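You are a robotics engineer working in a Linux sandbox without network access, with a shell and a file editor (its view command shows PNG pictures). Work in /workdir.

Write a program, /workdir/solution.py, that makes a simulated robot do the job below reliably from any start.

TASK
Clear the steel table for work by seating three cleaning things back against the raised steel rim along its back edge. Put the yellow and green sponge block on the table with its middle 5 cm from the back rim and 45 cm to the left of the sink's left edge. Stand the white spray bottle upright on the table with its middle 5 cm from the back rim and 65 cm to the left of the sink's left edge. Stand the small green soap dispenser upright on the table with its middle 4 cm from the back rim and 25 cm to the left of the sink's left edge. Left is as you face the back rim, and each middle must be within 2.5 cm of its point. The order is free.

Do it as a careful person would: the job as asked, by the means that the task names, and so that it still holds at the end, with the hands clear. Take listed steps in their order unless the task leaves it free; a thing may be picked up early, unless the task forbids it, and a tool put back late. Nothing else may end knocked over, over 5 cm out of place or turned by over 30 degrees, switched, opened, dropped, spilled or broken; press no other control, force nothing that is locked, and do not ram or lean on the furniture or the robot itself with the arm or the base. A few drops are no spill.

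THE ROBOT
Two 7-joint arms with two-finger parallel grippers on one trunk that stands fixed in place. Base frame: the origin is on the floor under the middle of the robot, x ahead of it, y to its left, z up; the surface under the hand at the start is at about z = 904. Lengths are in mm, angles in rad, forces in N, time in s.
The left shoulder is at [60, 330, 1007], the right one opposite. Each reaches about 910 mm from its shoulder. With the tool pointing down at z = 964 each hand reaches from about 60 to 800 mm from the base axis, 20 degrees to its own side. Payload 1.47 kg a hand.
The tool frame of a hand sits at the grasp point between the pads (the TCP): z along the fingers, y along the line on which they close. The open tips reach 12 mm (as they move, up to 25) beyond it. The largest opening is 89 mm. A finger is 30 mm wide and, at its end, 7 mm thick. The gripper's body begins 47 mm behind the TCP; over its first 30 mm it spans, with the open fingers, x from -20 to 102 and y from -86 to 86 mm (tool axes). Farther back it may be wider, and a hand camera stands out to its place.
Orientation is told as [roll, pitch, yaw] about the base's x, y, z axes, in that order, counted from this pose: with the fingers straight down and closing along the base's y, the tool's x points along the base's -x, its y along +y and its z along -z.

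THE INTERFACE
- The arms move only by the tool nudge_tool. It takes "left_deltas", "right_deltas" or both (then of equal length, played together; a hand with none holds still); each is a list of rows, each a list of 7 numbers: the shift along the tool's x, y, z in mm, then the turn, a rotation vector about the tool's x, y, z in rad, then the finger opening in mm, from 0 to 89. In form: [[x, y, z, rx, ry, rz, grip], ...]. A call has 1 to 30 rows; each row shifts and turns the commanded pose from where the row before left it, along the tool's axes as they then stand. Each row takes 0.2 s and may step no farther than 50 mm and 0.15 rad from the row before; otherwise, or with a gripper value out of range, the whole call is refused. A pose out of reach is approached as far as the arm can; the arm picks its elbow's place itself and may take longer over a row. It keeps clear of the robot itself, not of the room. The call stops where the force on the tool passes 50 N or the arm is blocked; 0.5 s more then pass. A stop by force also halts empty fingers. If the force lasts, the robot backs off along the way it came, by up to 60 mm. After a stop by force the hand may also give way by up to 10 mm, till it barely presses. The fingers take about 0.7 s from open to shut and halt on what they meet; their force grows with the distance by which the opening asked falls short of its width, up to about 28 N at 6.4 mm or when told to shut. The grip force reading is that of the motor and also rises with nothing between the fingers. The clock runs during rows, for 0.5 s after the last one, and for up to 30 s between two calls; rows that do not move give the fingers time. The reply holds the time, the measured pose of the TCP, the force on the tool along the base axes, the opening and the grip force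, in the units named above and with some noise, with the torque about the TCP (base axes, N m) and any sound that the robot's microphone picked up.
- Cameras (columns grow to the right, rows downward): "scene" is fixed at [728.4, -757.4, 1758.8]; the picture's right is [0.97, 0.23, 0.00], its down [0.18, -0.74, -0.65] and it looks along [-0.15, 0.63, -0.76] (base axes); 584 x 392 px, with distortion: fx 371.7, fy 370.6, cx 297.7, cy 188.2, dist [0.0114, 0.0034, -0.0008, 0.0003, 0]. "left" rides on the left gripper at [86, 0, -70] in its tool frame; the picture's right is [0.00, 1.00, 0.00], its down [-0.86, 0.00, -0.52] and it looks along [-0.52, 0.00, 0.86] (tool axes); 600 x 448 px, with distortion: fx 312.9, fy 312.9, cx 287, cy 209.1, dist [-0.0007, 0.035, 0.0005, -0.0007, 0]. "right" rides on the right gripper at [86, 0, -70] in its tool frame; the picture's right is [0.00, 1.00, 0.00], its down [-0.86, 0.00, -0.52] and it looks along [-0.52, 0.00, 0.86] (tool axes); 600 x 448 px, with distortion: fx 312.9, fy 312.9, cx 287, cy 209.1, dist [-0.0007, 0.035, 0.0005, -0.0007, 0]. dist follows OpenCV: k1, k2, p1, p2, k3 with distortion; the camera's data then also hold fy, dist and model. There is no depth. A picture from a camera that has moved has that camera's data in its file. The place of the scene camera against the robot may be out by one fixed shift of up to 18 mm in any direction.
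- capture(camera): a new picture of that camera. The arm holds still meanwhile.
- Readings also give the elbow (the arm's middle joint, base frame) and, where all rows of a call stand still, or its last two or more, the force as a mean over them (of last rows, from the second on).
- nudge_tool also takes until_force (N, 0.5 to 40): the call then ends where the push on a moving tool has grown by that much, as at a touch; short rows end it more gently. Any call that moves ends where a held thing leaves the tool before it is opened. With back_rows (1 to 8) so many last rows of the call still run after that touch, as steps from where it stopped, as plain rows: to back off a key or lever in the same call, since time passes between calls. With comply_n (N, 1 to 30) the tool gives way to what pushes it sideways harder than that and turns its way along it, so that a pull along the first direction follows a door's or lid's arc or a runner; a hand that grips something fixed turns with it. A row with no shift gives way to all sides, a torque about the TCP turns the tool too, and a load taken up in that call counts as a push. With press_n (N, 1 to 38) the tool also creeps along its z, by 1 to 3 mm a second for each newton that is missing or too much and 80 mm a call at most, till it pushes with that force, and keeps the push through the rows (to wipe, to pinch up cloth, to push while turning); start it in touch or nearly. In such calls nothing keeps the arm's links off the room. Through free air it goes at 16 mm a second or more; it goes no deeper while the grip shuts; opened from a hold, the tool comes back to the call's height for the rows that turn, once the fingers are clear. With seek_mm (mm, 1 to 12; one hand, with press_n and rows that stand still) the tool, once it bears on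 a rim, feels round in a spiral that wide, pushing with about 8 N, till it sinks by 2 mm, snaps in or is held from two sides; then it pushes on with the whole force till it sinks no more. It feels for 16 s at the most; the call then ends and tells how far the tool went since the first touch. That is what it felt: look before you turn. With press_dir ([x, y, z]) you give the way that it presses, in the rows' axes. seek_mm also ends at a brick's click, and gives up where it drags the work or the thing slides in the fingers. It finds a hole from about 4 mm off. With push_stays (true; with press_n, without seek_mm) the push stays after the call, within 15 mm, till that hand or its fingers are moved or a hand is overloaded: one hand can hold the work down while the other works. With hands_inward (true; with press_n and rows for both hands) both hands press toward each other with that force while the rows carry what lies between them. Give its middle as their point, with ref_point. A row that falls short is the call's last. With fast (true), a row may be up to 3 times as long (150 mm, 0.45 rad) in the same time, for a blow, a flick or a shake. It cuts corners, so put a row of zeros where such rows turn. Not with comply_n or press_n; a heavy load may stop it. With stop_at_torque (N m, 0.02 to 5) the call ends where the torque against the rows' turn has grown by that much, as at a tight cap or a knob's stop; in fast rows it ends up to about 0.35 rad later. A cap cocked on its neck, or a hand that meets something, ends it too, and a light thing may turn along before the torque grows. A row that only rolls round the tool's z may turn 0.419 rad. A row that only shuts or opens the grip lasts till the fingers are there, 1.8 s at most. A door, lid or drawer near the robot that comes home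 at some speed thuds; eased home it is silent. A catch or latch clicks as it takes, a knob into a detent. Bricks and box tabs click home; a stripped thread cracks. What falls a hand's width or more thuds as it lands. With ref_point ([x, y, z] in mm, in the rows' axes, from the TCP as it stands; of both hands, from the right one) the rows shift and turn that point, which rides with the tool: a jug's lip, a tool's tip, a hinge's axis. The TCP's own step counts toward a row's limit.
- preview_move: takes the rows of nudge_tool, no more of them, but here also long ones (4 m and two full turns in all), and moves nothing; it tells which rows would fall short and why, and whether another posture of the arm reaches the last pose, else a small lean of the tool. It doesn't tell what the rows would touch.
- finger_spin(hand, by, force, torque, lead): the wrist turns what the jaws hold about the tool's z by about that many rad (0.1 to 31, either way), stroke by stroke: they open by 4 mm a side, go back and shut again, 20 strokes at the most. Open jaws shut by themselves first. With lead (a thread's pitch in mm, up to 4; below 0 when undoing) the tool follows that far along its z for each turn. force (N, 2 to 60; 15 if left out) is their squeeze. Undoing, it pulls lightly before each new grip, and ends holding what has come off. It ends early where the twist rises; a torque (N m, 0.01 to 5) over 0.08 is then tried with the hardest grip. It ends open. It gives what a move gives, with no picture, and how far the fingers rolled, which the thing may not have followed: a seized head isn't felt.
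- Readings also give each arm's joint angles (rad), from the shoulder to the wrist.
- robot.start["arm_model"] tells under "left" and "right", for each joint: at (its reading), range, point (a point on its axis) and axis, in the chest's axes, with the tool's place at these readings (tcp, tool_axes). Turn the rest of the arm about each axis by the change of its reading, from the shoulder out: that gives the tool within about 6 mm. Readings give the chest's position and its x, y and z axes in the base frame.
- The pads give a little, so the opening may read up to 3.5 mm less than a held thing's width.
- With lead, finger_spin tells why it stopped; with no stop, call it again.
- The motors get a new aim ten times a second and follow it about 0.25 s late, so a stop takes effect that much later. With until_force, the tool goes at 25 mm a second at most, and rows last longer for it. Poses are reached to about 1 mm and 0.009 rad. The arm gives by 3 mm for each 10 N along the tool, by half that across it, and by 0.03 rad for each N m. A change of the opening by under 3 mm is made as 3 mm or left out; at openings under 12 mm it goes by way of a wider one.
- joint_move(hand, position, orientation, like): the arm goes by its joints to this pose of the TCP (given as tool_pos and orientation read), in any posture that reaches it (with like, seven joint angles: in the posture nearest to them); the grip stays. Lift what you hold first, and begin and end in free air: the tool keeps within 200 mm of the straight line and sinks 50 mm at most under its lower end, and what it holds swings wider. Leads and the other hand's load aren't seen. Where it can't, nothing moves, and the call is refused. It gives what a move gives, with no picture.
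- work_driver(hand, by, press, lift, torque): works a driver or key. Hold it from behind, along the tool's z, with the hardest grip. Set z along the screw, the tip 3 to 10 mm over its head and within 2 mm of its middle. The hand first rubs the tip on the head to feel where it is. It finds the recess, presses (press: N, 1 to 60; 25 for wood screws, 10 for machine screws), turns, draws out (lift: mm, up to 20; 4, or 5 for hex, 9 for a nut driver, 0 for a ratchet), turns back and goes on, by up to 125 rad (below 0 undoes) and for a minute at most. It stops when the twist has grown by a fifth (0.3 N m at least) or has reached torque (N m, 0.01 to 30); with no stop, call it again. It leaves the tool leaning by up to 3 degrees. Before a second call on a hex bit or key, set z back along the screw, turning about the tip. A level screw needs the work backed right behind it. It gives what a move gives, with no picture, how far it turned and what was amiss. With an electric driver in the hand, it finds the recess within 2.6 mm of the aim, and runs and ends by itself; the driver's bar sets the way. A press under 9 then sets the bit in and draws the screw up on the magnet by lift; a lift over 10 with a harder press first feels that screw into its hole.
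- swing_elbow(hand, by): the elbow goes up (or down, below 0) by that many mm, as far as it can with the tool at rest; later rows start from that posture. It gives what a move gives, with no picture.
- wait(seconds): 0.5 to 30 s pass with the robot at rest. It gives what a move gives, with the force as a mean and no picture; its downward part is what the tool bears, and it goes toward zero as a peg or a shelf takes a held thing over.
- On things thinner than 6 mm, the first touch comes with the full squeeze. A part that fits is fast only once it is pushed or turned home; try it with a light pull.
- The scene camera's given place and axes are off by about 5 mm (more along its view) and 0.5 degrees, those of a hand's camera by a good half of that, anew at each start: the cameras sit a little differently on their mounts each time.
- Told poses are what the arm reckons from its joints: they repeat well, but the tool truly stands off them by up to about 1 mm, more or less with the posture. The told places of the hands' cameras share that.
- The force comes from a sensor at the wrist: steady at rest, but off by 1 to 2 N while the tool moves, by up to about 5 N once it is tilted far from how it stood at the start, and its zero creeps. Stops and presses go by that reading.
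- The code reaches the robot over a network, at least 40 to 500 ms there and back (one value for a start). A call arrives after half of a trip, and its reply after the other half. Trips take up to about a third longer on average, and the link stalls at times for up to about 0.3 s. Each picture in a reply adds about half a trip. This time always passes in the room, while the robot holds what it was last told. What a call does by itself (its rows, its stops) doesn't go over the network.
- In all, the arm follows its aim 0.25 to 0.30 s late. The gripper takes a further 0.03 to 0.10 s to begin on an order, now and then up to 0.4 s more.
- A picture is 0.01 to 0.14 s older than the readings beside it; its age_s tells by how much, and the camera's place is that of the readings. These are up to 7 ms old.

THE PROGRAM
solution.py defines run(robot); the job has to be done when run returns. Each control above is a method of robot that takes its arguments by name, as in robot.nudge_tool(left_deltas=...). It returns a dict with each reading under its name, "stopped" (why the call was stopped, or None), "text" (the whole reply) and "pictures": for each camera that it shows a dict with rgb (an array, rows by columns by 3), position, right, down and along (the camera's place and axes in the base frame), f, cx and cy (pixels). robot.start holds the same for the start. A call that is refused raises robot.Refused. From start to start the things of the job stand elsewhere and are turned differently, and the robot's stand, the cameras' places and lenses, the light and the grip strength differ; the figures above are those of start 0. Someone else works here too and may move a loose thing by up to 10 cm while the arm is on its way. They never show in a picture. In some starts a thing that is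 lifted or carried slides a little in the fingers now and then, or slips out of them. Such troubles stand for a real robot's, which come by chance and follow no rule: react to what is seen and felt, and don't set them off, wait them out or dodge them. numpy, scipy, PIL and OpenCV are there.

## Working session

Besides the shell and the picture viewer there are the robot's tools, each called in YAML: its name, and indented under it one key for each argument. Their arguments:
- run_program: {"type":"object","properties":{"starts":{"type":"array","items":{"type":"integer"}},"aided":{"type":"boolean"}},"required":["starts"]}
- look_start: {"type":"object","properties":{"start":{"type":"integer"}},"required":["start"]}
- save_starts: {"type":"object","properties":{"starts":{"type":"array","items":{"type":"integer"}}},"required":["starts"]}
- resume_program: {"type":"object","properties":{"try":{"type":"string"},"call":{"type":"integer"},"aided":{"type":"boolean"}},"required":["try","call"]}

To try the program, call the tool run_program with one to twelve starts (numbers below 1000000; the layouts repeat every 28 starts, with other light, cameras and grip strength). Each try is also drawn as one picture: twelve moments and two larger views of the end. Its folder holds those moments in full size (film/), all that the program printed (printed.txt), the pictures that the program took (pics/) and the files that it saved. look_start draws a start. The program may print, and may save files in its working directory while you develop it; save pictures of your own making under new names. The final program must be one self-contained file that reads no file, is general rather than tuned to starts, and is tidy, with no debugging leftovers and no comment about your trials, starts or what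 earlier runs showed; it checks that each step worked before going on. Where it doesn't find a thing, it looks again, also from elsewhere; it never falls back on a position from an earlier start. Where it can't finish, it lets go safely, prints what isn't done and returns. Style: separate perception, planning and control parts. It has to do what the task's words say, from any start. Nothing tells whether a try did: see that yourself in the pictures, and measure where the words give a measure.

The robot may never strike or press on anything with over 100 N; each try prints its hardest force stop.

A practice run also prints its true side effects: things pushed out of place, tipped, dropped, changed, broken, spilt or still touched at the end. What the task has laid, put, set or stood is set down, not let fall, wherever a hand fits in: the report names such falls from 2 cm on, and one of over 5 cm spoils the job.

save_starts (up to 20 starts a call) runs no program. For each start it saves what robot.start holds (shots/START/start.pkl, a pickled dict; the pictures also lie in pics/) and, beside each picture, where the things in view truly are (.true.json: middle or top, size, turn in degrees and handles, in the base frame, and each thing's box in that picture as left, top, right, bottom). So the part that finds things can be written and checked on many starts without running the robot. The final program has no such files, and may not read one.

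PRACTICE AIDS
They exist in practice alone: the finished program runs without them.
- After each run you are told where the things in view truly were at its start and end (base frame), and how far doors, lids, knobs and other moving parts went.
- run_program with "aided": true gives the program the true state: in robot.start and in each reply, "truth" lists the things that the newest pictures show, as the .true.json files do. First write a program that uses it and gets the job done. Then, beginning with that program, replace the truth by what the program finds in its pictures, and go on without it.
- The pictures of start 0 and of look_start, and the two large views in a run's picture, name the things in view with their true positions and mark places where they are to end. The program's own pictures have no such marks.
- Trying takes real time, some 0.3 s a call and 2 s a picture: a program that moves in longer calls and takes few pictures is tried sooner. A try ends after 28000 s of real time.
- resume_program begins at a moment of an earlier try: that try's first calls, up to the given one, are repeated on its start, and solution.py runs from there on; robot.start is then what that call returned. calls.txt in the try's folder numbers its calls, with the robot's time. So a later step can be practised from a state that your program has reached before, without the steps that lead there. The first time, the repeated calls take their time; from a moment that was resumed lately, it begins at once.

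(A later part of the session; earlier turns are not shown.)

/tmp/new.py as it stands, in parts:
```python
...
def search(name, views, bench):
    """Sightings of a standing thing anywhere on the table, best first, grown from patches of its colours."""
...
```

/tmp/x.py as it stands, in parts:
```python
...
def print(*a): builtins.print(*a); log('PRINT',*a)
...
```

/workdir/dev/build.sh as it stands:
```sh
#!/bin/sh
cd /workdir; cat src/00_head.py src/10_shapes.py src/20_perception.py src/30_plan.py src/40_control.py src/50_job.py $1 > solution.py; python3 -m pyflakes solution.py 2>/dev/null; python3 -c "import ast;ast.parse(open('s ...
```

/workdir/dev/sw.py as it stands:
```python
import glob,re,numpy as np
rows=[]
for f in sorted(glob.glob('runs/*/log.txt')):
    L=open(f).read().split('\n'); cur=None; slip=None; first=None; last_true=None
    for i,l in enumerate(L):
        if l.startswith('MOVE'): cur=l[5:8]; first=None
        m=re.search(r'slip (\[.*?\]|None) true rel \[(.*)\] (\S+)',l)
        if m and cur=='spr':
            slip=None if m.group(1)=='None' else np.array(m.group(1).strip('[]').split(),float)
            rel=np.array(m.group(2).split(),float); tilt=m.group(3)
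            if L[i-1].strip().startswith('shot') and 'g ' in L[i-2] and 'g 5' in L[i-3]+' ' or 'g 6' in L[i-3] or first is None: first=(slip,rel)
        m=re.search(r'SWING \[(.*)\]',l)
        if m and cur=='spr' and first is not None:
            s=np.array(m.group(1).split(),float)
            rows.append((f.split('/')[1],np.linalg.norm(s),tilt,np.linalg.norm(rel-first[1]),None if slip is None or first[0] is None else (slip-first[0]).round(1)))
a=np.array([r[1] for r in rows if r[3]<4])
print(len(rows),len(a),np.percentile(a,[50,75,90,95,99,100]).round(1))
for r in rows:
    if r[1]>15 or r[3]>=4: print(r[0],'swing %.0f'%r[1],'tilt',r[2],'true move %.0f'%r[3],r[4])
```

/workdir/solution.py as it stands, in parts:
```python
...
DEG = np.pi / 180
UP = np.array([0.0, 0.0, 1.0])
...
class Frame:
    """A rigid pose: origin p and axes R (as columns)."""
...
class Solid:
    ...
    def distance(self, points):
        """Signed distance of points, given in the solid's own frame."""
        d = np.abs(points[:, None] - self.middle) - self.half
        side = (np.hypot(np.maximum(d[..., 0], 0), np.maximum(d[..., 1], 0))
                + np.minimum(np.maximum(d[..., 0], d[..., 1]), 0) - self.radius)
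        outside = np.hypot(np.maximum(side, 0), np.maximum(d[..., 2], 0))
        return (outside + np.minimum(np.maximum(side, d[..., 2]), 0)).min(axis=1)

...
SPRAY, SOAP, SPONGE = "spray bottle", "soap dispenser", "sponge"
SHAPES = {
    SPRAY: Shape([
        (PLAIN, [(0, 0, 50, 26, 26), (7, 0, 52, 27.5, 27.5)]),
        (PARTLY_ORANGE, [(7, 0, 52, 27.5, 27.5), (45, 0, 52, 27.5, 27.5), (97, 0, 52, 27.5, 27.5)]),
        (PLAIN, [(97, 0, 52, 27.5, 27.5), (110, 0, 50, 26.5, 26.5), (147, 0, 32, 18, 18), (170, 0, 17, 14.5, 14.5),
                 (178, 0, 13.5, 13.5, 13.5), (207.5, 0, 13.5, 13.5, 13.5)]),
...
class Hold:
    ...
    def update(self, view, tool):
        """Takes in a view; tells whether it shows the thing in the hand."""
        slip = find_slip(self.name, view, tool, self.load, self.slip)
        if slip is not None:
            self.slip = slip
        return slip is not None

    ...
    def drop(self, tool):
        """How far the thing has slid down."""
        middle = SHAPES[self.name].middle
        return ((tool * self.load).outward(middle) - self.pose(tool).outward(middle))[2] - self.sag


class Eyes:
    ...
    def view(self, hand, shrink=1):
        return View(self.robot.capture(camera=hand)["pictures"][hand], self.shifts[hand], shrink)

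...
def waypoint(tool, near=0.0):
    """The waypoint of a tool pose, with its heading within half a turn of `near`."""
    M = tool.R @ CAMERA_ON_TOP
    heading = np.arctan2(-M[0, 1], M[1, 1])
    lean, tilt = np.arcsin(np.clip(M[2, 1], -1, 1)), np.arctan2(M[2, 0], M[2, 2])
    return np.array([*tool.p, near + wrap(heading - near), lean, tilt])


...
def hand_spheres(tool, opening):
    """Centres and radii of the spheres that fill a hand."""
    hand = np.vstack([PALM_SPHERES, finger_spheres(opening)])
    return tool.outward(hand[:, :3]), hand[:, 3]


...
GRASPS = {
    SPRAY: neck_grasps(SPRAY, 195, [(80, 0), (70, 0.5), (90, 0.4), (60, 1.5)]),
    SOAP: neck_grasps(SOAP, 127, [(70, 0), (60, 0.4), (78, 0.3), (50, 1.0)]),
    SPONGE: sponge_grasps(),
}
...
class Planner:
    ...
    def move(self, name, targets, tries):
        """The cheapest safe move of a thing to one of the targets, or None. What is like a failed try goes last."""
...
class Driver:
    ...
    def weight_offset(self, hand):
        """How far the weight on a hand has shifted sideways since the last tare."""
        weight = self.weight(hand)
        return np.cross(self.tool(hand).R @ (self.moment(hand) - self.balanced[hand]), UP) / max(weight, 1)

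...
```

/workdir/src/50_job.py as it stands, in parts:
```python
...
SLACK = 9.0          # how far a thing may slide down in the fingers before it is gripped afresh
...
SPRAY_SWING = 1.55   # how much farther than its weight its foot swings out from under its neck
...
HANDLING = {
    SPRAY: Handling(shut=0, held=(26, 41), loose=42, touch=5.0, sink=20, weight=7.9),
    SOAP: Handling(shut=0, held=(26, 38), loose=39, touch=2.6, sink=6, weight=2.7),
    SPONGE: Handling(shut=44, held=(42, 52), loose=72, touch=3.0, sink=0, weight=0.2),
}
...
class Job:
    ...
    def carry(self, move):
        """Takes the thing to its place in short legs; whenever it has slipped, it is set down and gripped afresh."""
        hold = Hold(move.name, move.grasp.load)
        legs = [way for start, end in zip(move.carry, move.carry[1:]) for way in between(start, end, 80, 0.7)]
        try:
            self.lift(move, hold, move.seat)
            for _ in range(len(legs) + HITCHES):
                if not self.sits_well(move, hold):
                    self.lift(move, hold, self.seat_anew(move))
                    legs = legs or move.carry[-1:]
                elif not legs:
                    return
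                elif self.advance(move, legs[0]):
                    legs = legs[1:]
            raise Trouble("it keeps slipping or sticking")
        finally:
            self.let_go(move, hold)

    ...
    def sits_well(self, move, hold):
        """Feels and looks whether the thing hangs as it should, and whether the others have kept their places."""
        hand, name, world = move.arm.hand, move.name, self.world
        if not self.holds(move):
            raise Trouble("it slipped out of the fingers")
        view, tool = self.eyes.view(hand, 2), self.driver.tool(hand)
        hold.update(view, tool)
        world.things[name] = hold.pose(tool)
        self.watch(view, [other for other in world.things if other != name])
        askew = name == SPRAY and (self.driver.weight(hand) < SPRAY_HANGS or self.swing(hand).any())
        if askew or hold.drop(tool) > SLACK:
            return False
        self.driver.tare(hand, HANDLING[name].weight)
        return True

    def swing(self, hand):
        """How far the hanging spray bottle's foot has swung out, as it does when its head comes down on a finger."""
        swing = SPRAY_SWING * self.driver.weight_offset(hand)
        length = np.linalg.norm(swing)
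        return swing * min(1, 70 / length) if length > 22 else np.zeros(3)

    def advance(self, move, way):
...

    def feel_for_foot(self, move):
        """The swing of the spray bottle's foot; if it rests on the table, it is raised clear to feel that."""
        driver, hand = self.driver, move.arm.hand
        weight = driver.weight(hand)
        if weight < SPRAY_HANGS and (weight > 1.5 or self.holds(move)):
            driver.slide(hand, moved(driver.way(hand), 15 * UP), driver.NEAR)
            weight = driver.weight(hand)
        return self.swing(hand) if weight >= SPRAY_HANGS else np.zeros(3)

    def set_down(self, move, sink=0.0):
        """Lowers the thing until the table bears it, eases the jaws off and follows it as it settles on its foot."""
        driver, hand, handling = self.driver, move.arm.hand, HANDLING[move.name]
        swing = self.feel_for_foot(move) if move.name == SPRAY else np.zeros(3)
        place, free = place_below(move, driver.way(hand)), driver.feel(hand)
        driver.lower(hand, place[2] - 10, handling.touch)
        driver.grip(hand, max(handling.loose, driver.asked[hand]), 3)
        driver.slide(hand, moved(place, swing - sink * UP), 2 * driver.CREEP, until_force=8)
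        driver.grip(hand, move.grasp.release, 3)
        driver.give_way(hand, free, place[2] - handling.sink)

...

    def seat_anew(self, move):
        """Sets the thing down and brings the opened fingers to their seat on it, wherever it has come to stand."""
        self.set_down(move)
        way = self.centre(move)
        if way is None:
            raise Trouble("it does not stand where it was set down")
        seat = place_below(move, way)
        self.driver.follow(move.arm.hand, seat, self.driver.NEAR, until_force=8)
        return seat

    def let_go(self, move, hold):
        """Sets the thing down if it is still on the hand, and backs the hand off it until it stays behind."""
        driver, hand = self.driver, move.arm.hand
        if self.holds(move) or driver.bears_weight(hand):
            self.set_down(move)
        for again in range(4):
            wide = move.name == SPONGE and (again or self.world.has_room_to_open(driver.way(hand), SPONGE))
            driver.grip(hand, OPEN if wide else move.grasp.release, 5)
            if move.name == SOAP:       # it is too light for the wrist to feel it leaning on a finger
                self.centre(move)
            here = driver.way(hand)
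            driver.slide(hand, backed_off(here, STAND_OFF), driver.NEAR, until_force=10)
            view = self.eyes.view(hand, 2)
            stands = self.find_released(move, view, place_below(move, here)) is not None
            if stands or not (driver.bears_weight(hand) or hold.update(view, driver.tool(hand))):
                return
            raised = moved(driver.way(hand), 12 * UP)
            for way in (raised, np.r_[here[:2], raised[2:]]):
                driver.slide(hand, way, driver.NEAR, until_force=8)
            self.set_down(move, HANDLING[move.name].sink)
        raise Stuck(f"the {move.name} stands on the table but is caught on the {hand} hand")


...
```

```bash
cd /workdir && grep -l SWING runs/*/log.txt | tr '\n' ' '; grep -h SWING runs/*/log.txt | awk '{print NF}' | sort | uniq -c; grep -h SWING runs/*/log.txt | grep "\].*\[" | head -5; sed -i 's/SWING \\\[(\.\*)\\\]/SWING \\[([^]]*)\\]$/' dev/sw.py; grep SWING dev/sw.py; python3 dev/sw.py | head -120
```

```text
runs/022_start32/log.txt runs/022_start41/log.txt runs/022_start52/log.txt runs/022_start64/log.txt runs/022_start68/log.txt runs/022_start70/log.txt runs/023_start70/log.txt runs/024_start52/log.txt runs/025_start68/log.txt runs/026_start64/log.txt runs/027_start71/log.txt runs/027_start72/log.txt runs/027_start73/log.txt runs/027_start74/log.txt runs/027_start75/log.txt runs/027_start76/log.txt runs/027_start77/log.txt runs/027_start78/log.txt runs/027_start79/log.txt runs/027_start80/log.txt runs/027_start81/log.txt runs/027_start82/log.txt runs/028_start71/log.txt runs/028_start83/log.txt runs/028_start84/log.txt runs/028_start86/log.txt runs/028_start87/log.txt runs/028_start88/log.txt runs/028_start89/log.txt runs/029_start71/log.txt runs/029_start83/log.txt runs/029_start84/log.txt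 runs/029_start85/log.txt runs/029_start86/log.txt runs/029_start89/log.txt runs/030_start1/log.txt runs/030_start13/log.txt runs/030_start18/log.txt runs/030_start22/log.txt runs/030_start4/log.txt runs/030_start9/log.txt runs/041_start149/log.txt runs/041_start156/log.txt       3 10
      2 12
      4 4
    131 5
    117 6
      5 9
   SWING [0. 0. 0.] raw [ 0.  0. -0.]
   SWING [0. 0. 0.] raw [ 2.2  2.2 -0. ]
   SWING [ 8.7  8.4 -0. ] raw [ 4.5  4.3 -0. ]
   SWING [0. 0. 0.] raw [ 2.  2. -0.]
   SWING [-15.6 -12.8   0. ] raw [-13.6 -10.8   0. ]
        m=re.search(r'SWING \[([^]]*)\]$',l)
252 229 [ 5.2  9.  14.1 18.7 22.3 50. ]
024_start52 swing 46 tilt 13 true move 43 [-20.8   0.9 -10.4  -8.3   6. ]
024_start52 swing 35 tilt 10 true move 39 [-17.7   2.7  -7.4  -6.8   6. ]
024_start52 swing 6 tilt 0 true move 15 [-2.8  5.9  3.8  2.2 12. ]
024_start52 swing 3 tilt 1 true move 17 [-3.8  3.9  1.5  2.2 10.5]
024_start52 swing 6 tilt 0 true move 19 [-5.8  3.9  1.5  1.4  6. ]
024_start52 swing 7 tilt 0 true move 20 [-5.8  3.9  1.5  1.4  6. ]
024_start52 swing 3 tilt 0 true move 19 [-5.8  3.9  0.8  1.4  6. ]
024_start52 swing 8 tilt 0 true move 19 [-5.8  3.9  0.8  1.4  6. ]
025_start68 swing 65 tilt 17 true move 28 [-22.8   3.9 -15.   -4.5   1.5]
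026_start64 swing 46 tilt 14 true move 25 [-18.8  -1.  -12.   -6.    7.5]
026_start64 swing 2 tilt 1 true move 22 [ 1. -1.  0.  0.  6.]
026_start64 swing 2 tilt 0 true move 22 [ 1. -1.  0.  0.  6.]
026_start64 swing 4 tilt 0 true move 22 [0.  0.  0.7 0.  6. ]
026_start64 swing 8 tilt 0 true move 22 [0. 4. 3. 0. 6.]
026_start64 swing 3 tilt 0 true move 22 [0. 4. 3. 0. 6.]
027_start73 swing 21 tilt 0 true move 1 [ 0.   0.  -0.7  0.   0. ]
027_start73 swing 19 tilt 0 true move 1 [ 0.   0.  -0.7  0.   0. ]
027_start74 swing 16 tilt 0 true move 1 [-1.   2.   1.5  0.7  1.5]
027_start74 swing 20 tilt 0 true move 0 [-1.   2.   1.5  0.7  1.5]
027_start75 swing 15 tilt 0 true move 0 [0. 0. 0. 0. 0.]
027_start78 swing 21 tilt 1 true move 1 [0.  0.  0.7 1.5 0. ]
027_start78 swing 18 tilt 0 true move 1 [ 0.  -1.   0.   1.5  1.5]
028_start71 swing 59 tilt 14 true move 29 [-15.8  -1.1 -14.3  -9.8   1.5]
028_start71 swing 59 tilt 14 true move 29 [-15.8  -1.1 -14.3  -9.8   1.5]
028_start83 swing 7 tilt 0 true move 5 [-4.   0.   1.4  1.5  3. ]
028_start83 swing 9 tilt 0 true move 5 [-4.  -1.   0.7  0.8  3. ]
028_start83 swing 2 tilt 0 true move 11 [-10.8   1.9   0.7   3.    6. ]
028_start83 swing 5 tilt 0 true move 11 [-10.8   1.9   0.7   3.    6. ]
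028_start84 swing 21 tilt 1 true move 1 [-1.   2.   3.   0.8  1.5]
028_start86 swing 32 tilt 4 true move 16 [-14.8   2.   -2.9   0.8   6. ]
028_start86 swing 38 tilt 4 true move 16 [-14.8   2.   -2.9   0.8   6. ]
028_start89 swing 19 tilt 0 true move 1 [-1.   0.   0.7  1.5  0. ]
028_start89 swing 20 tilt 0 true move 1 [ 0.  -1.   0.7  1.5  0. ]
028_start89 swing 19 tilt 0 true move 1 [ 1.  -1.   1.5  0.8  0. ]
029_start71 swing 17 tilt 0 true move 1 [ 0.   0.   0.   0.  -1.5]
029_start84 swing 18 tilt 0 true move 1 [1.  0.  1.5 0.  0. ]
029_start89 swing 16 tilt 1 true move 2 [1. 0. 0. 0. 0.]
029_start89 swing 21 tilt 0 true move 1 [0. 0. 0. 0. 0.]
029_start89 swing 25 tilt 0 true move 1 [0. 0. 0. 0. 0.]
029_start89 swing 23 tilt 0 true move 1 [0. 0. 0. 0. 0.]
030_start13 swing 19 tilt 1 true move 1 [ 0.  -3.   0.   1.5  0. ]
030_start13 swing 50 tilt 1 true move 1 [ 0.  -3.   0.   1.5  0. ]
030_start9 swing 17 tilt 1 true move 0 [-1.  -3.  -2.2  0.   0. ]
```

```bash
cd /workdir && cat > dev/gw.py <<'EOF'
import glob,re,numpy as np,collections
P=collections.defaultdict(list)
for f in sorted(glob.glob('runs/0[2-4]*/log.txt')):
    if int(f.split('/')[1][:3])<27: continue
    L=open(f).read().split('\n'); cur=None; first=None; rel=None
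    for i,l in enumerate(L):
        if l.startswith('MOVE'): cur=l[5:8]; first=None
        m=re.search(r'slip (\[.*?\]|None) true rel \[(.*)\] (\S+)',l)
        if m:
            rel=np.array(m.group(2).split(),float)
            if first is None: first=rel
        m=re.search(r'give_way \[(.*)\]',l)
        if m and first is not None:
            p=np.array(m.group(1).split(),float); n=0
            steps=[]
            for k in L[i+1:i+13]:
                mm=re.match(r'\s+[\d.]+ [lr] \[(.*?)\] F \[(.*?)\].* g ([\d.]+)',k)
                if not mm: break
                steps.append(np.array(mm.group(1).split(','),float))
            mv=np.linalg.norm(rel-first)
            P[cur,mv>4].append(np.hypot(*p[:2]))
            if np.hypot(*p[:2])>0.7: print(f.split('/')[1],cur,'true slide %.0f'%mv,p,len(steps))
for k,v in P.items(): print(k,len(v),np.percentile(v,[50,90,99,100]).round(2))
EOF
python3 dev/gw.py; echo; for d in runs/03[1-3]_* runs/040_*; do s=$(awk '{printf "%s", substr($4,1,1)}' $d/calls.txt); echo "$(basename $d) $(echo $s | grep -oE 'wn{3,}w(nw)*' | sed -E 's/^wn+w//' | awk '{printf "%d ", length($0)/2}')"; done; grep -n "swing 50" -B3 /dev/null; grep -n "SWING" -B6 -A14 runs/030_start13/log.txt | cut -c1-200 | tail -50
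```

```text
027_start73 spr true slide 2 [ 0.6 -1.6  7.8] 5
027_start76 spo true slide 3 [-0.1 -0.8  0. ] 3
028_start83 spr true slide 11 [ 0.6 -0.9  7.6] 1
028_start89 spr true slide 1 [ 0.2 -1.1  8. ] 1
029_start83 spr true slide 1 [ 0.5 -1.   7.6] 5
030_start13 spr true slide 1 [ 0.7 -1.1  7.6] 7
038_start10 soa true slide 1 [-0.1  1.5  7.3] 9
038_start24 soa true slide 1 [0.4 0.7 2.5] 5
038_start24 soa true slide 4 [0.8 1.5 5.6] 7
038_start24 soa true slide 4 [ 0.9  2.3 10. ] 9
038_start24 soa true slide 1 [0.  1.1 2.2] 5
039_start21 soa true slide 1 [-0.3  0.8  2.2] 6
039_start24 soa true slide 1 [0.6 0.8 2.4] 4
039_start24 soa true slide 1 [-0.2  1.   2.8] 4
039_start24 soa true slide 1 [0.1 0.8 2.5] 4
039_start4 soa true slide 0 [0.1 0.7 2.7] 2
039_start4 soa true slide 2 [0.8 0.3 2.8] 2
039_start4 soa true slide 0 [0.2 0.8 3.3] 4
('spr', np.False_) 32 [0.3  1.08 1.58 1.71]
('soa', np.True_) 8 [0.32 0.62 0.69 0.7 ]
('spo', np.False_) 25 [0.22 0.52 0.77 0.81]
('soa', np.False_) 67 [0.36 0.85 1.96 2.47]
('spo', np.True_) 6 [0.34 0.4  0.44 0.45]
('spr', np.True_) 3 [0.51 0.97 1.07 1.08]

031_start118 0 0 0 0 
031_start119 1 0 0 
031_start120 0 0 0 
031_start121 0 0 0 
031_start122 0 0 1 0 0 
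031_start123 0 0 0 
031_start124 0 0 0 
031_start125 0 0 0 0 
031_start126 0 0 0 
031_start127 0 0 0 
031_start128 0 0 0 0 0 
031_start129 2 0 0 0 
032_start130 0 0 0 
032_start131 0 0 0 
032_start132 0 0 0 
032_start133 0 0 0 
032_start134 1 0 0 
032_start135 0 0 0 0 
032_start136 0 0 0 
032_start137 0 0 0 
033_start138 0 0 0 
033_start139 1 0 0 
033_start140 0 0 0 
033_start141 0 0 0 0 
033_start142 0 0 0 0 0 
033_start143 0 1 0 0 
033_start144 0 0 0 
033_start145 1 0 0 
040_start146 0 0 0 
040_start147 0 0 0 0 
040_start148 0 0 0 0 
040_start149 0 0 0 0 
040_start150 0 0 0 
040_start151 0 0 0 
040_start152 0 0 0 0 
040_start153 0 0 0 
040_start154 0 0 0 
040_start155 0 0 0 
040_start156 4 0 0 0 
040_start157 0 0 0 
108-    176.0 l [582.8, 198.0, 1116.5] F [-1.3, -1.7, 1.7] M [-0.12, 0.15, 0.05] g 56.0 0.0 ([639.0, 269.0, 1039.0], -85.0, 0)
109-      shot 23 left let_go
--
142-        slip [-1.8  1.9  0.   3.7  3. ] true rel [-58.7  -3.9  24.2] 0
143-    217.0 l [630.4, 257.3, 1128.2] F [-1.1, -1.6, -5.4] M [-0.2, 0.36, 0.13] g 32.5 27.9 ([639.0, 268.0, 1066.0], -85.0, 1)
144-      shot 32 left carry
145-        slip [-1.8  1.9 -0.8  3.7  3. ] true rel [-58.9  -3.   24.5] 1
146-    219.8 l [630.5, 256.9, 1128.4] F [-1.0, -1.8, -5.8] M [-0.18, 0.31, 0.13] g 32.5 27.4 ([640.0, 268.0, 1066.0], -85.0, 1)
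147-    221.2 l [630.5, 256.9, 1128.4] F [-1.1, -1.8, -5.7] M [-0.19, 0.32, 0.13] g 32.5 27.3 ([640.0, 268.0, 1066.0], -85.0, 1)
148:   SWING [ 4.3  4.3 -0. ]
149-    222.5 l [630.5, 256.8, 1128.4] F [-1.2, -2.0, -5.9] M [-0.18, 0.29, 0.14] g 32.5 28.4 ([640.0, 268.0, 1066.0], -85.0, 1)
150-    226.6 l [702.8, 256.7, 1128.8] F [-1.3, -2.0, -6.1] M [-0.14, 0.28, 0.16] g 32.5 27.9 ([713.0, 267.0, 1067.0], -87.0, 0)
151-      shot 33 left carry
152-        slip [-1.8  1.9 -1.5  3.7  3. ] true rel [-59.4  -3.4  24.7] 0
153-    229.1 l [703.2, 256.6, 1128.3] F [-1.1, -2.0, -5.8] M [-0.16, 0.31, 0.16] g 32.5 28.4 ([713.0, 267.0, 1066.0], -87.0, 0)
154-    230.5 l [703.2, 256.6, 1128.3] F [-1.2, -2.1, -5.6] M [-0.17, 0.34, 0.16] g 32.5 27.7 ([713.0, 267.0, 1066.0], -87.0, 0)
155:   SWING [ 9.2  0.4 -0. ]
156-    231.9 l [703.2, 256.6, 1128.3] F [-1.1, -2.0, -5.8] M [-0.16, 0.32, 0.17] g 32.5 28.0 ([713.0, 267.0, 1066.0], -87.0, 0)
157-    236.1 l [776.5, 253.3, 1128.8] F [-1.3, -1.8, -5.2] M [-0.17, 0.39, 0.15] g 32.5 27.5 ([786.0, 263.0, 1065.0], -88.0, 1)
158-      shot 34 left carry
159-        slip [-3.   3.  -1.5  0.   1.5] true rel [-60.6  -3.3  24. ] 1
160-    238.6 l [776.5, 253.0, 1128.7] F [-1.2, -1.8, -5.4] M [-0.18, 0.38, 0.13] g 32.5 27.5 ([786.0, 263.0, 1065.0], -88.0, 1)
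161-    240.0 l [776.5, 253.0, 1128.7] F [-1.4, -1.9, -5.4] M [-0.17, 0.36, 0.15] g 32.5 27.4 ([786.0, 263.0, 1065.0], -88.0, 1)
162:   SWING [ 7.8  5.7 -0. ]
163-    241.4 l [776.5, 253.0, 1128.7] F [-1.3, -1.9, -5.5] M [-0.17, 0.36, 0.16] g 32.5 27.7 ([786.0, 263.0, 1065.0], -88.0, 1)
164-    244.3 l [820.9, 252.9, 1129.0] F [-1.2, -1.9, -5.5] M [-0.17, 0.36, 0.16] g 32.5 27.4 ([831.0, 262.0, 1065.0], -88.0, 1)
165-      shot 35 left carry
166-        slip [-2.   2.  -0.8  0.8  1.5] true rel [-60.6  -3.7  24.8] 0
167-    246.8 l [821.2, 253.0, 1129.2] F [-1.4, -1.9, -5.4] M [-0.18, 0.37, 0.14] g 32.5 26.9 ([831.0, 263.0, 1065.0], -88.0, 0)
168-    248.3 l [821.2, 253.0, 1129.2] F [-1.4, -1.9, -5.4] M [-0.18, 0.37, 0.13] g 32.5 27.5 ([831.0, 263.0, 1065.0], -88.0, 0)
169:   SWING [ 2.   1.9 -0. ]
170-    249.7 l [821.2, 253.0, 1129.2] F [-1.3, -1.9, -5.3] M [-0.2, 0.39, 0.14] g 32.5 28.3 ([831.0, 263.0, 1065.0], -88.0, 0)
171-SET_DOWN
172-    251.1 l [821.2, 253.0, 1129.2] F [-1.4, -1.8, -5.4] M [-0.18, 0.37, 0.13] g 32.5 28.1 ([831.0, 263.0, 1065.0], -88.0, 0)
173-    252.5 l [821.2, 253.0, 1129.2] F [-1.3, -1.9, -5.4] M [-0.19, 0.37, 0.14] g 32.5 27.6 ([831.0, 263.0, 1065.0], -88.0, 0)
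174:   SWING [-4.1 -2.   0. ]
175-    253.9 l [821.2, 253.0, 1129.2] F [-1.3, -1.9, -5.3] M [-0.18, 0.38, 0.16] g 32.5 28.1 ([831.0, 263.0, 1065.0], -88.0, 0)
176-    258.2 l [821.4, 253.2, 1109.7] F [-1.3, -1.7, -5.6] M [-0.17, 0.33, 0.12] g 32.5 27.6 ([831.0, 263.0, 1046.0], -88.0, 1)
177-    261.2 l [821.2, 252.7, 1103.1] F [-0.9, -1.8, -0.9] M [-0.22, 0.26, 0.22] g 32.5 27.8 ([831.0, 262.0, 1039.0], -88.0, 0) stopped in row 11 (left hand): the force on the tool changed by as much
178-    263.6 l [821.3, 252.9, 1102.9] F [-1.1, -2.1, 2.4] M [-0.11, 0.28, 0.19] g 42.0 0.1 ([830.0, 262.0, 1039.0], -88.0, 0)
179-    265.5 l [821.3, 252.9, 1103.0] F [-1.1, -2.1, 2.5] M [-0.12, 0.3, 0.18] g 55.7 0.0 ([830.0, 262.0, 1039.0], -88.0, 0)
180-   give_way [ 0.2 -0.2  7.8]
181-    266.9 l [821.3, 252.9, 1103.0] F [-1.0, -2.2, 2.6] M [-0.13, 0.32, 0.21] g 55.7 0.0 ([830.0, 262.0, 1039.0], -88.0, 0)
182-    269.2 l [821.3, 252.9, 1103.0] F [-1.0, -2.0, 2.5] M [-0.12, 0.3, 0.18] g 55.7 0.0 ([830.0, 262.0, 1039.0], -88.0, 0)
183-    273.8 l [748.4, 210.5, 1118.3] F [-1.0, -1.9, 2.5] M [-0.13, 0.3, 0.17] g 55.7 0.1 ([830.0, 262.0, 1039.0], -88.0, 0)
184-      shot 36 left let_go
185-        track spr [ 0.  -0.5] -1
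186-LET_GO cpu 0 bench [0.6 2.2] 0.0 | spr [ 0.  -0.5] -1 miss 1 | soa [0.7 2. ] 2 miss 346 | spo [-1.6  1.5] 0 miss 404 litter [[446.0, 326.0, 30.0, 8.0], [755.0, 482.0, 36.0, 30.0]]
187-    276.5 l [749.2, 210.6, 1244.0] F [-1.3, -2.0, 2.6] M [-0.14, 0.3, 0.16] g 55.7 0.1 ([830.0, 262.0, 1039.0], -88.0, 0)
188-    280.3 l [400.0, 295.6, 1414.8] F [0.1, -1.5, 2.0] M [0.17, 0.24, 0.16] g 55.7 0.0 ([830.0, 262.0, 1039.0], -88.0, 0)
```

```bash
cd /workdir && sed -n 78,110p runs/030_start13/log.txt | cut -c1-230; echo; grep -n "give_way \[ 0.6 -1.6" -B16 -A10 runs/027_start73/log.txt | cut -c1-230; echo;  grep -n "give_way \[ 0.5 -1" -B14 -A10 runs/029_start83/log.txt | cut -c1-230
```

```text
    124.2 l [525.6, 367.4, 1129.1] F [-1.2, -1.7, -6.8] M [-0.14, 0.14, 0.03] g 32.5 28.6 ([533.0, 379.0, 1067.0], -90.0, 0)
   SWING [-5.5 -9.   0. ]
    125.6 l [525.6, 367.4, 1129.1] F [-1.1, -1.9, -6.8] M [-0.14, 0.13, 0.06] g 32.5 28.3 ([533.0, 379.0, 1067.0], -90.0, 0)
    129.5 l [588.5, 338.4, 1128.8] F [-1.3, -1.8, -6.3] M [-0.19, 0.17, 0.04] g 32.5 28.0 ([596.0, 350.0, 1067.0], -92.0, 0)
      shot 22 left carry
        slip [ 0.  -1.  -1.5  1.5  0. ] true rel [-58.5  -2.7  23.7] 1
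    132.0 l [588.3, 338.6, 1128.6] F [-1.5, -1.7, -6.3] M [-0.18, 0.17, 0.01] g 32.5 27.8 ([595.0, 350.0, 1067.0], -92.0, 0)
    133.4 l [588.3, 338.6, 1128.6] F [-1.3, -1.5, -6.3] M [-0.21, 0.17, 0.01] g 32.5 27.9 ([595.0, 350.0, 1067.0], -92.0, 0)
   SWING [ 8.3 16.6 -0. ]
    134.8 l [588.3, 338.6, 1128.6] F [-1.3, -1.7, -6.3] M [-0.19, 0.17, 0.03] g 32.5 28.1 ([595.0, 350.0, 1067.0], -92.0, 0)
    138.1 l [632.6, 318.9, 1128.4] F [-1.8, -1.3, -6.3] M [0.08, 0.16, -0.03] g 35.1 2.2 ([637.0, 306.0, 1049.0], -85.0, 15) stopped in row 9 (left hand): the force on the tool changed by as much as was asked; the c
    139.5 l [632.4, 319.0, 1127.6] F [-1.1, -1.5, -0.2] M [0.06, 0.19, 0.03] g 34.8 28.0 ([638.0, 306.0, 1048.0], -86.0, 15)
SET_DOWN
    140.9 l [632.5, 318.9, 1127.7] F [-1.3, -1.5, -0.3] M [0.07, 0.19, 0.03] g 34.8 28.0 ([638.0, 306.0, 1048.0], -86.0, 15)
    142.2 l [632.2, 318.0, 1144.0] F [-0.6, -1.8, -6.3] M [0.03, 0.15, 0.07] g 35.1 27.6 ([638.0, 305.0, 1065.0], -86.0, 15)
    143.6 l [632.0, 318.5, 1143.8] F [-1.4, -1.6, -6.2] M [0.08, 0.19, 0.02] g 34.8 28.3 ([638.0, 306.0, 1064.0], -86.0, 15)
    145.0 l [632.0, 318.5, 1143.8] F [-1.4, -1.6, -6.2] M [0.07, 0.19, 0.01] g 34.8 28.1 ([638.0, 306.0, 1064.0], -86.0, 15)
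   SWING [  2.4 -49.9   0. ]
    146.4 l [632.0, 318.5, 1143.8] F [-1.4, -1.7, -6.1] M [0.07, 0.2, 0.02] g 35.1 28.1 ([638.0, 306.0, 1064.0], -86.0, 15)
    151.6 l [632.5, 318.4, 1124.4] F [-1.0, -1.5, -2.9] M [0.11, 0.16, 0.07] g 34.8 28.2 ([638.0, 305.0, 1045.0], -86.0, 15) stopped in row 21 (left hand): the force on the tool changed by as much as was asked; the 
    153.9 l [631.8, 318.3, 1124.0] F [-1.3, -2.2, -1.2] M [-0.02, 0.15, 0.04] g 41.6 0.1 ([639.0, 304.0, 1045.0], -85.0, 14)
    159.8 l [634.7, 267.7, 1102.3] F [-1.3, -3.1, 2.3] M [-0.11, 0.16, 0.05] g 41.2 0.1 ([639.0, 271.0, 1039.0], -85.0, 1)
    161.9 l [634.7, 267.2, 1102.0] F [-0.7, -2.8, 1.5] M [-0.15, 0.18, 0.04] g 56.0 0.0 ([635.0, 273.0, 1040.0], -85.0, 2)
   give_way [ 0.7 -1.1  7.6]
    163.3 l [634.7, 267.2, 1102.0] F [-0.7, -2.8, 1.4] M [-0.13, 0.16, 0.03] g 56.0 0.1 ([635.0, 273.0, 1040.0], -85.0, 2)
    164.8 l [637.9, 262.5, 1101.9] F [-0.7, -2.8, 1.3] M [-0.12, 0.14, 0.02] g 56.0 0.0 ([638.0, 270.0, 1039.0], -85.0, 1)
    166.2 l [637.8, 262.5, 1101.9] F [-0.7, -2.7, 1.5] M [-0.13, 0.16, 0.01] g 56.0 0.0 ([638.0, 270.0, 1039.0], -85.0, 1)
    167.8 l [642.1, 257.7, 1101.9] F [-1.3, -1.6, 1.5] M [-0.1, 0.11, 0.03] g 56.0 0.0 ([639.0, 269.0, 1039.0], -85.0, 0)
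    169.1 l [642.0, 257.9, 1101.8] F [-1.5, -1.5, 1.5] M [-0.11, 0.12, 0.0] g 56.0 0.0 ([639.0, 269.0, 1039.0], -85.0, 0)
    171.5 l [642.0, 257.9, 1101.8] F [-1.4, -1.6, 1.6] M [-0.12, 0.12, 0.02] g 56.0 0.0 ([639.0, 269.0, 1039.0], -85.0, 0)
    176.0 l [582.8, 198.0, 1116.5] F [-1.3, -1.7, 1.7] M [-0.12, 0.15, 0.05] g 56.0 0.0 ([639.0, 269.0, 1039.0], -85.0, 0)
      shot 23 left let_go
        track spr [ 0.6 -1. ] -0

75-   SWING [-6.1 -2.2  0. ]
76-    119.0 l [773.2, 151.7, 1128.9] F [0.2, -0.5, -7.7] M [-0.04, 0.08, 0.08] g 32.5 27.7 ([781.0, 159.0, 1068.0], -91.0, 0)
77-      shot 19 left carry
78-        slip [ 0.  -1.  -0.8  1.5  0. ] true rel [-58.2  -2.6  20.8] 0
79-    121.3 l [773.0, 151.4, 1129.0] F [0.1, -0.6, -7.9] M [-0.03, 0.07, 0.08] g 32.5 27.6 ([781.0, 159.0, 1068.0], -91.0, 0)
80-    122.6 l [773.0, 151.4, 1129.0] F [0.2, -0.8, -8.0] M [-0.02, 0.06, 0.11] g 32.5 28.0 ([781.0, 159.0, 1068.0], -91.0, 0)
81-   SWING [-8.4 -6.1  0. ]
82-SET_DOWN
83-    123.9 l [773.0, 151.4, 1129.0] F [0.2, -0.7, -7.9] M [-0.02, 0.06, 0.1] g 32.5 27.8 ([781.0, 159.0, 1068.0], -91.0, 0)
84-    125.2 l [773.0, 151.4, 1128.9] F [0.2, -0.8, -7.9] M [-0.02, 0.07, 0.11] g 32.5 28.1 ([781.0, 159.0, 1068.0], -91.0, 0)
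85-   SWING [ 2.1  0.1 -0. ]
86-    126.6 l [773.0, 151.4, 1129.0] F [0.1, -0.8, -7.9] M [-0.03, 0.07, 0.11] g 32.5 28.1 ([781.0, 159.0, 1068.0], -91.0, 0)
87-    131.1 l [772.5, 151.3, 1109.0] F [0.4, -0.9, -7.7] M [-0.04, 0.1, 0.14] g 32.5 27.6 ([781.0, 159.0, 1048.0], -91.0, 0)
88-    134.5 l [772.9, 151.1, 1100.3] F [0.5, -1.7, -3.7] M [0.02, 0.02, 0.14] g 32.5 27.7 ([781.0, 159.0, 1039.0], -91.0, 0) stopped in row 13 (left hand): the force on the tool changed by as much as was asked; the 
89-    136.7 l [773.1, 150.9, 1100.8] F [0.2, -0.8, 0.3] M [-0.01, 0.03, 0.12] g 42.0 0.1 ([782.0, 158.0, 1039.0], -91.0, 0)
90-    138.8 l [773.1, 150.3, 1100.4] F [0.7, -2.4, -0.1] M [0.02, 0.01, 0.18] g 56.0 0.1 ([781.0, 158.0, 1039.0], -91.0, 0)
91:   give_way [ 0.6 -1.6  7.8]
92-    140.1 l [773.1, 150.4, 1100.5] F [0.4, -2.1, 0.2] M [-0.02, 0.06, 0.1] g 56.0 0.0 ([781.0, 158.0, 1039.0], -91.0, 0)
93-    141.5 l [774.5, 145.4, 1099.9] F [0.0, -0.8, 0.1] M [0.0, 0.01, 0.1] g 56.0 0.0 ([781.0, 158.0, 1039.0], -91.0, 0)
94-    142.8 l [774.3, 145.5, 1100.0] F [0.1, -0.9, 0.0] M [0.02, 0.0, 0.12] g 56.0 0.1 ([781.0, 158.0, 1039.0], -91.0, 0)
95-    145.1 l [774.3, 145.5, 1100.0] F [0.2, -0.9, 0.1] M [0.0, 0.02, 0.13] g 56.0 0.0 ([781.0, 158.0, 1039.0], -91.0, 0)
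96-    149.6 l [702.1, 102.7, 1115.5] F [0.0, -1.3, 0.4] M [0.03, 0.04, 0.16] g 56.0 0.1 ([781.0, 158.0, 1039.0], -91.0, 0)
97-      shot 20 left let_go
98-        track spr [2.4 0.6] 0
99-    151.4 l [702.2, 103.3, 1115.1] F [0.3, -0.8, 0.0] M [0.01, 0.0, 0.12] g 56.0 0.2 ([781.0, 158.0, 1039.0], -91.0, 0)
100-LET_GO cpu 0 bench [2.1 0. ] 0.0 | spr [2.4 0.6] 0 miss 2 | soa [ 3.3 -0.4] 2 miss 425 | spo [2.2 0.3] 0 miss 224 litter [[708.0, 386.0, 35.0, 30.0], [398.0, 146.0, 29.0, 8.0]]
101-    153.5 l [702.1, 102.9, 1244.5] F [0.2, -1.1, -0.1] M [0.03, -0.01, 0.15] g 56.0 0.0 ([781.0, 158.0, 1039.0], -91.0, 0)

78-        slip [ 1.  -3.  -0.8  0.   0. ] true rel [-59.8  -2.   19.9] 0
79-    112.5 r [769.6, 105.7, 1129.4] F [0.3, 0.8, -7.7] M [-0.03, 0.06, 0.0] g 32.4 27.9 ([776.0, 112.0, 1066.0], -89.0, 0)
80-    113.7 r [769.6, 105.7, 1129.3] F [0.3, 0.8, -7.7] M [-0.03, 0.06, -0.01] g 32.4 27.4 ([776.0, 113.0, 1066.0], -89.0, 0)
81-   SWING [ 2. -0.  0.]
82-    114.8 r [769.6, 105.7, 1129.3] F [0.3, 0.9, -7.7] M [-0.02, 0.05, -0.02] g 32.4 27.8 ([776.0, 113.0, 1066.0], -89.0, 0)
83-SET_DOWN
84-    115.9 r [769.6, 105.7, 1129.3] F [0.4, 0.9, -7.6] M [-0.04, 0.07, -0.02] g 32.4 27.7 ([776.0, 113.0, 1066.0], -89.0, 0)
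85-    117.1 r [769.6, 105.7, 1129.3] F [0.4, 0.9, -7.7] M [-0.03, 0.07, -0.01] g 32.4 27.3 ([776.0, 113.0, 1066.0], -89.0, 0)
86-   SWING [ 4.  2. -0.]
87-    118.2 r [769.6, 105.7, 1129.3] F [0.3, 0.8, -7.7] M [-0.03, 0.05, -0.01] g 32.4 27.8 ([776.0, 113.0, 1066.0], -89.0, 0)
88-    123.1 r [768.8, 106.2, 1110.8] F [0.1, 1.0, -7.7] M [-0.01, 0.05, -0.04] g 32.4 27.6 ([775.0, 113.0, 1048.0], -89.0, 0)
89-    126.1 r [770.4, 106.0, 1101.5] F [0.7, 1.1, -3.4] M [-0.02, -0.01, -0.03] g 32.4 27.6 ([777.0, 112.0, 1039.0], -89.0, 0) stopped in row 12 (right hand): the force on the tool changed by as much as was asked; the
90-    129.0 r [770.2, 105.8, 1100.7] F [0.3, 0.8, 0.3] M [0.01, 0.02, -0.03] g 42.4 0.1 ([777.0, 112.0, 1039.0], -89.0, 0)
91-    131.3 r [770.4, 105.6, 1100.1] F [0.8, -0.2, -0.1] M [0.02, -0.01, -0.05] g 55.9 0.0 ([777.0, 113.0, 1039.0], -89.0, 0)
92:   give_way [ 0.5 -1.   7.6]
93-    132.4 r [770.3, 105.7, 1100.1] F [0.8, -0.4, -0.2] M [0.0, 0.01, -0.03] g 55.9 0.0 ([777.0, 113.0, 1039.0], -89.0, 0)
94-    133.7 r [772.8, 99.5, 1100.8] F [0.2, 0.6, 0.1] M [0.03, 0.0, 0.0] g 56.4 0.0 ([777.0, 113.0, 1039.0], -89.0, 0)
95-    134.8 r [772.7, 99.7, 1100.5] F [0.2, 0.8, 0.2] M [0.02, 0.01, -0.03] g 56.4 0.0 ([777.0, 113.0, 1039.0], -89.0, 0)
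96-    136.9 r [772.7, 99.7, 1100.5] F [0.1, 0.8, 0.2] M [0.02, 0.0, -0.02] g 56.4 0.1 ([777.0, 113.0, 1039.0], -89.0, 0)
97-    141.2 r [700.0, 57.7, 1115.6] F [0.4, 1.0, 0.1] M [0.02, 0.0, -0.03] g 56.4 0.0 ([777.0, 113.0, 1039.0], -89.0, 0)
98-      shot 19 right let_go
99-        track spr [2.8 3.1] 0
100-LET_GO cpu 0 bench [-0.9  5. ] 0.0 | spr [2.8 3.1] 0 miss 1 | soa [0.1 2.3] 0 miss 488 | spo [1.5 1.2] 0 miss 538 litter [[710.0, 337.0, 35.0, 30.0], [400.0, 369.0, 30.0, 8.0]]
101-    143.3 r [622.8, 11.2, 1215.1] F [0.3, 0.8, 0.2] M [0.02, 0.02, -0.02] g 56.4 0.0 ([777.0, 113.0, 1039.0], -89.0, 0)
102-    147.0 r [398.9, -296.7, 1413.9] F [-0.5, 0.6, 0.4] M [-0.04, 0.02, -0.01] g 56.4 0.2 ([777.0, 113.0, 1039.0], -89.0, 0)
```

```bash
cd /workdir && python3 - <<'EOF'
import re
p='src/50_job.py'; s=open(p).read()
def rep(a,b,n=1):
    global s
    assert s.count(a)==n,(a,s.count(a)); s=s.replace(a,b)
rep('''self.swing(hand).any())''','''self.swing(hand, hold).any())''')
rep('''    def swing(self, hand):
        """How far the hanging spray bottle's foot has swung out, as it does when its head comes down on a finger."""
        swing = SPRAY_SWING * self.driver.weight_offset(hand)
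        length = np.linalg.norm(swing)
        return swing * min(1, 70 / length) if length > 22 else np.zeros(3)
''','''    def swing(self, hand, hold):
        """How far the hanging spray bottle's foot has swung out, as it does when its head comes down on a finger.

        The wrist sensor's drift can feel the same, so it does not count while the camera shows the bottle in its seat.
        """
        swing, tool = SPRAY_SWING * self.driver.weight_offset(hand), self.driver.tool(hand)
        length = np.linalg.norm(swing)
        if length < 22 or (hold.update(self.eyes.view(hand, 2), tool) and hold.drop(tool) < SLACK):
            return np.zeros(3)
        return swing * min(1, 70 / length)
''')
rep('def feel_for_foot(self, move):','def feel_for_foot(self, move, hold):')
rep('return self.swing(hand) if weight','return self.swing(hand, hold) if weight')
rep('def set_down(self, move, sink=0.0):','def set_down(self, move, hold, sink=0.0):')
rep('self.feel_for_foot(move) if','self.feel_for_foot(move, hold) if')
rep('def seat_anew(self, move):','def seat_anew(self, move, hold):')
rep('self.seat_anew(move))','self.seat_anew(move, hold))')
rep('self.set_down(move)\n','self.set_down(move, hold)\n',2)
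rep('self.set_down(move, HANDLING[move.name].sink)','self.set_down(move, hold, HANDLING[move.name].sink)')
open(p,'w').write(s)
EOF
dev/build.sh; awk 'length>120' solution.py; cat > /tmp/cl.py <<'EOF'
import sys; sys.path.insert(0,'/workdir')
from solution import *
for name in (SPRAY,SOAP):
    sh=SHAPES[name]; print(name)
    rows={}
    for g in GRASPS[name]:
        w=waypoint(g.seat)
        c=min((sh.head.distance(c)-r).min() for o in (31,37,43,49,56) for c,r in [hand_spheres(g.seat,o)])
        c2=min((sh.solid.distance(c)-r).min() for b in range(0,86,6) for c,r in [hand_spheres(g.seat*Frame(-b*UP),56)])
        rows.setdefault(round(w[5]/DEG),[]).append('%d:%.0f/%.0f'%(round(w[3]/DEG),c,c2))
    for k,v in rows.items(): print(' ',k,' '.join(v))
EOF
python3 /tmp/cl.py; grep -h "MOVE spray" runs/027_start73/log.txt runs/029_start83/log.txt runs/028_start89/log.txt runs/030_start13/log.txt runs/028_start83/log.txt
```

```text
1583 solution.py
spray bottle
  80 -60:5/5 -50:9/9 -40:14/12 -30:14/12 -20:14/12 -10:14/12 0:15/12 10:14/12 20:14/12 30:14/12 40:14/12 50:9/9 60:5/5
  90 -60:7/7 -50:11/11 -40:15/12 -30:18/12 -20:18/12 -10:19/12 0:21/12 10:19/12 20:18/12 30:18/12 40:15/12 50:11/11 60:7/7
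  70 -50:8/8 -40:8/8 -30:8/8 -20:8/8 -10:8/8 0:9/9 10:8/8 20:8/8 30:8/8 40:8/8 50:8/8
soap dispenser
  78 -120:4/5 -110:6/6 -100:7/7 -90:8/8 -80:9/9 -70:11/10 -60:11/12 -50:13/13 -40:15/13 -30:16/13 -20:16/13 -10:16/13 0:16/13 10:16/13 20:16/13 30:16/13 40:15/13 50:13/13 60:11/12 70:11/10 80:9/9 90:8/8 100:7/7 110:6/6 120:4/5
  70 -100:5/5 -90:7/7 -80:9/9 -70:11/10 -60:13/13 -50:14/13 -40:14/13 -30:14/13 -20:14/13 -10:14/13 0:15/13 10:14/13 20:14/13 30:14/13 40:14/13 50:14/13 60:13/13 70:11/10 80:9/9 90:7/7 100:5/5
  60 -90:4/4 -80:8/7 -70:10/10 -60:12/13 -50:12/13 -40:12/13 -30:12/13 -20:11/13 -10:11/13 0:12/13 10:11/13 20:11/13 30:12/13 40:12/13 50:12/13 60:12/13 70:10/10 80:8/7 90:4/4
  50 -80:4/5 -70:7/9 -60:8/12 -50:9/13 -40:9/13 -30:9/13 -20:8/13 -10:9/13 0:9/13 10:9/13 20:8/13 30:9/13 40:9/13 50:9/13 60:8/12 70:7/9 80:4/5
MOVE spray bottle left seat [ 550.4   85.3 1100.9] [30.  0. 80.] place [ 772.7  151.1 1100.9] [30.  0. 80.] miss 0
MOVE spray bottle right seat [ 537.5  214.4 1100.9] [30.  0. 80.] place [ 769.7  106.1 1100.9] [30.  0. 80.] miss 0
MOVE spray bottle left seat [ 605.7  -57.4 1100.9] [30.  0. 80.] place [ 871.2  155.6 1100.9] [20.  0. 80.] miss 0
MOVE spray bottle left seat [ 578.3  299.6 1100.9] [40.  0. 80.] place [ 822.3  251.8 1100.9] [40.  0. 80.] miss 0
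MOVE spray bottle left seat [ 526.2  366.9 1100.9] [50.  0. 80.] place [ 821.7  251.8 1100.9] [40.  0. 80.] miss 0
MOVE spray bottle left seat [ 631.   258.4 1100.9] [34.6  0.  80. ] place [ 821.3  253.3 1100.9] [30.  0. 80.] miss 0
MOVE spray bottle right seat [ 537.9  214.1 1100.9] [30.  0. 80.] place [ 769.5  106.1 1100.9] [30.  0. 80.] miss 0
```

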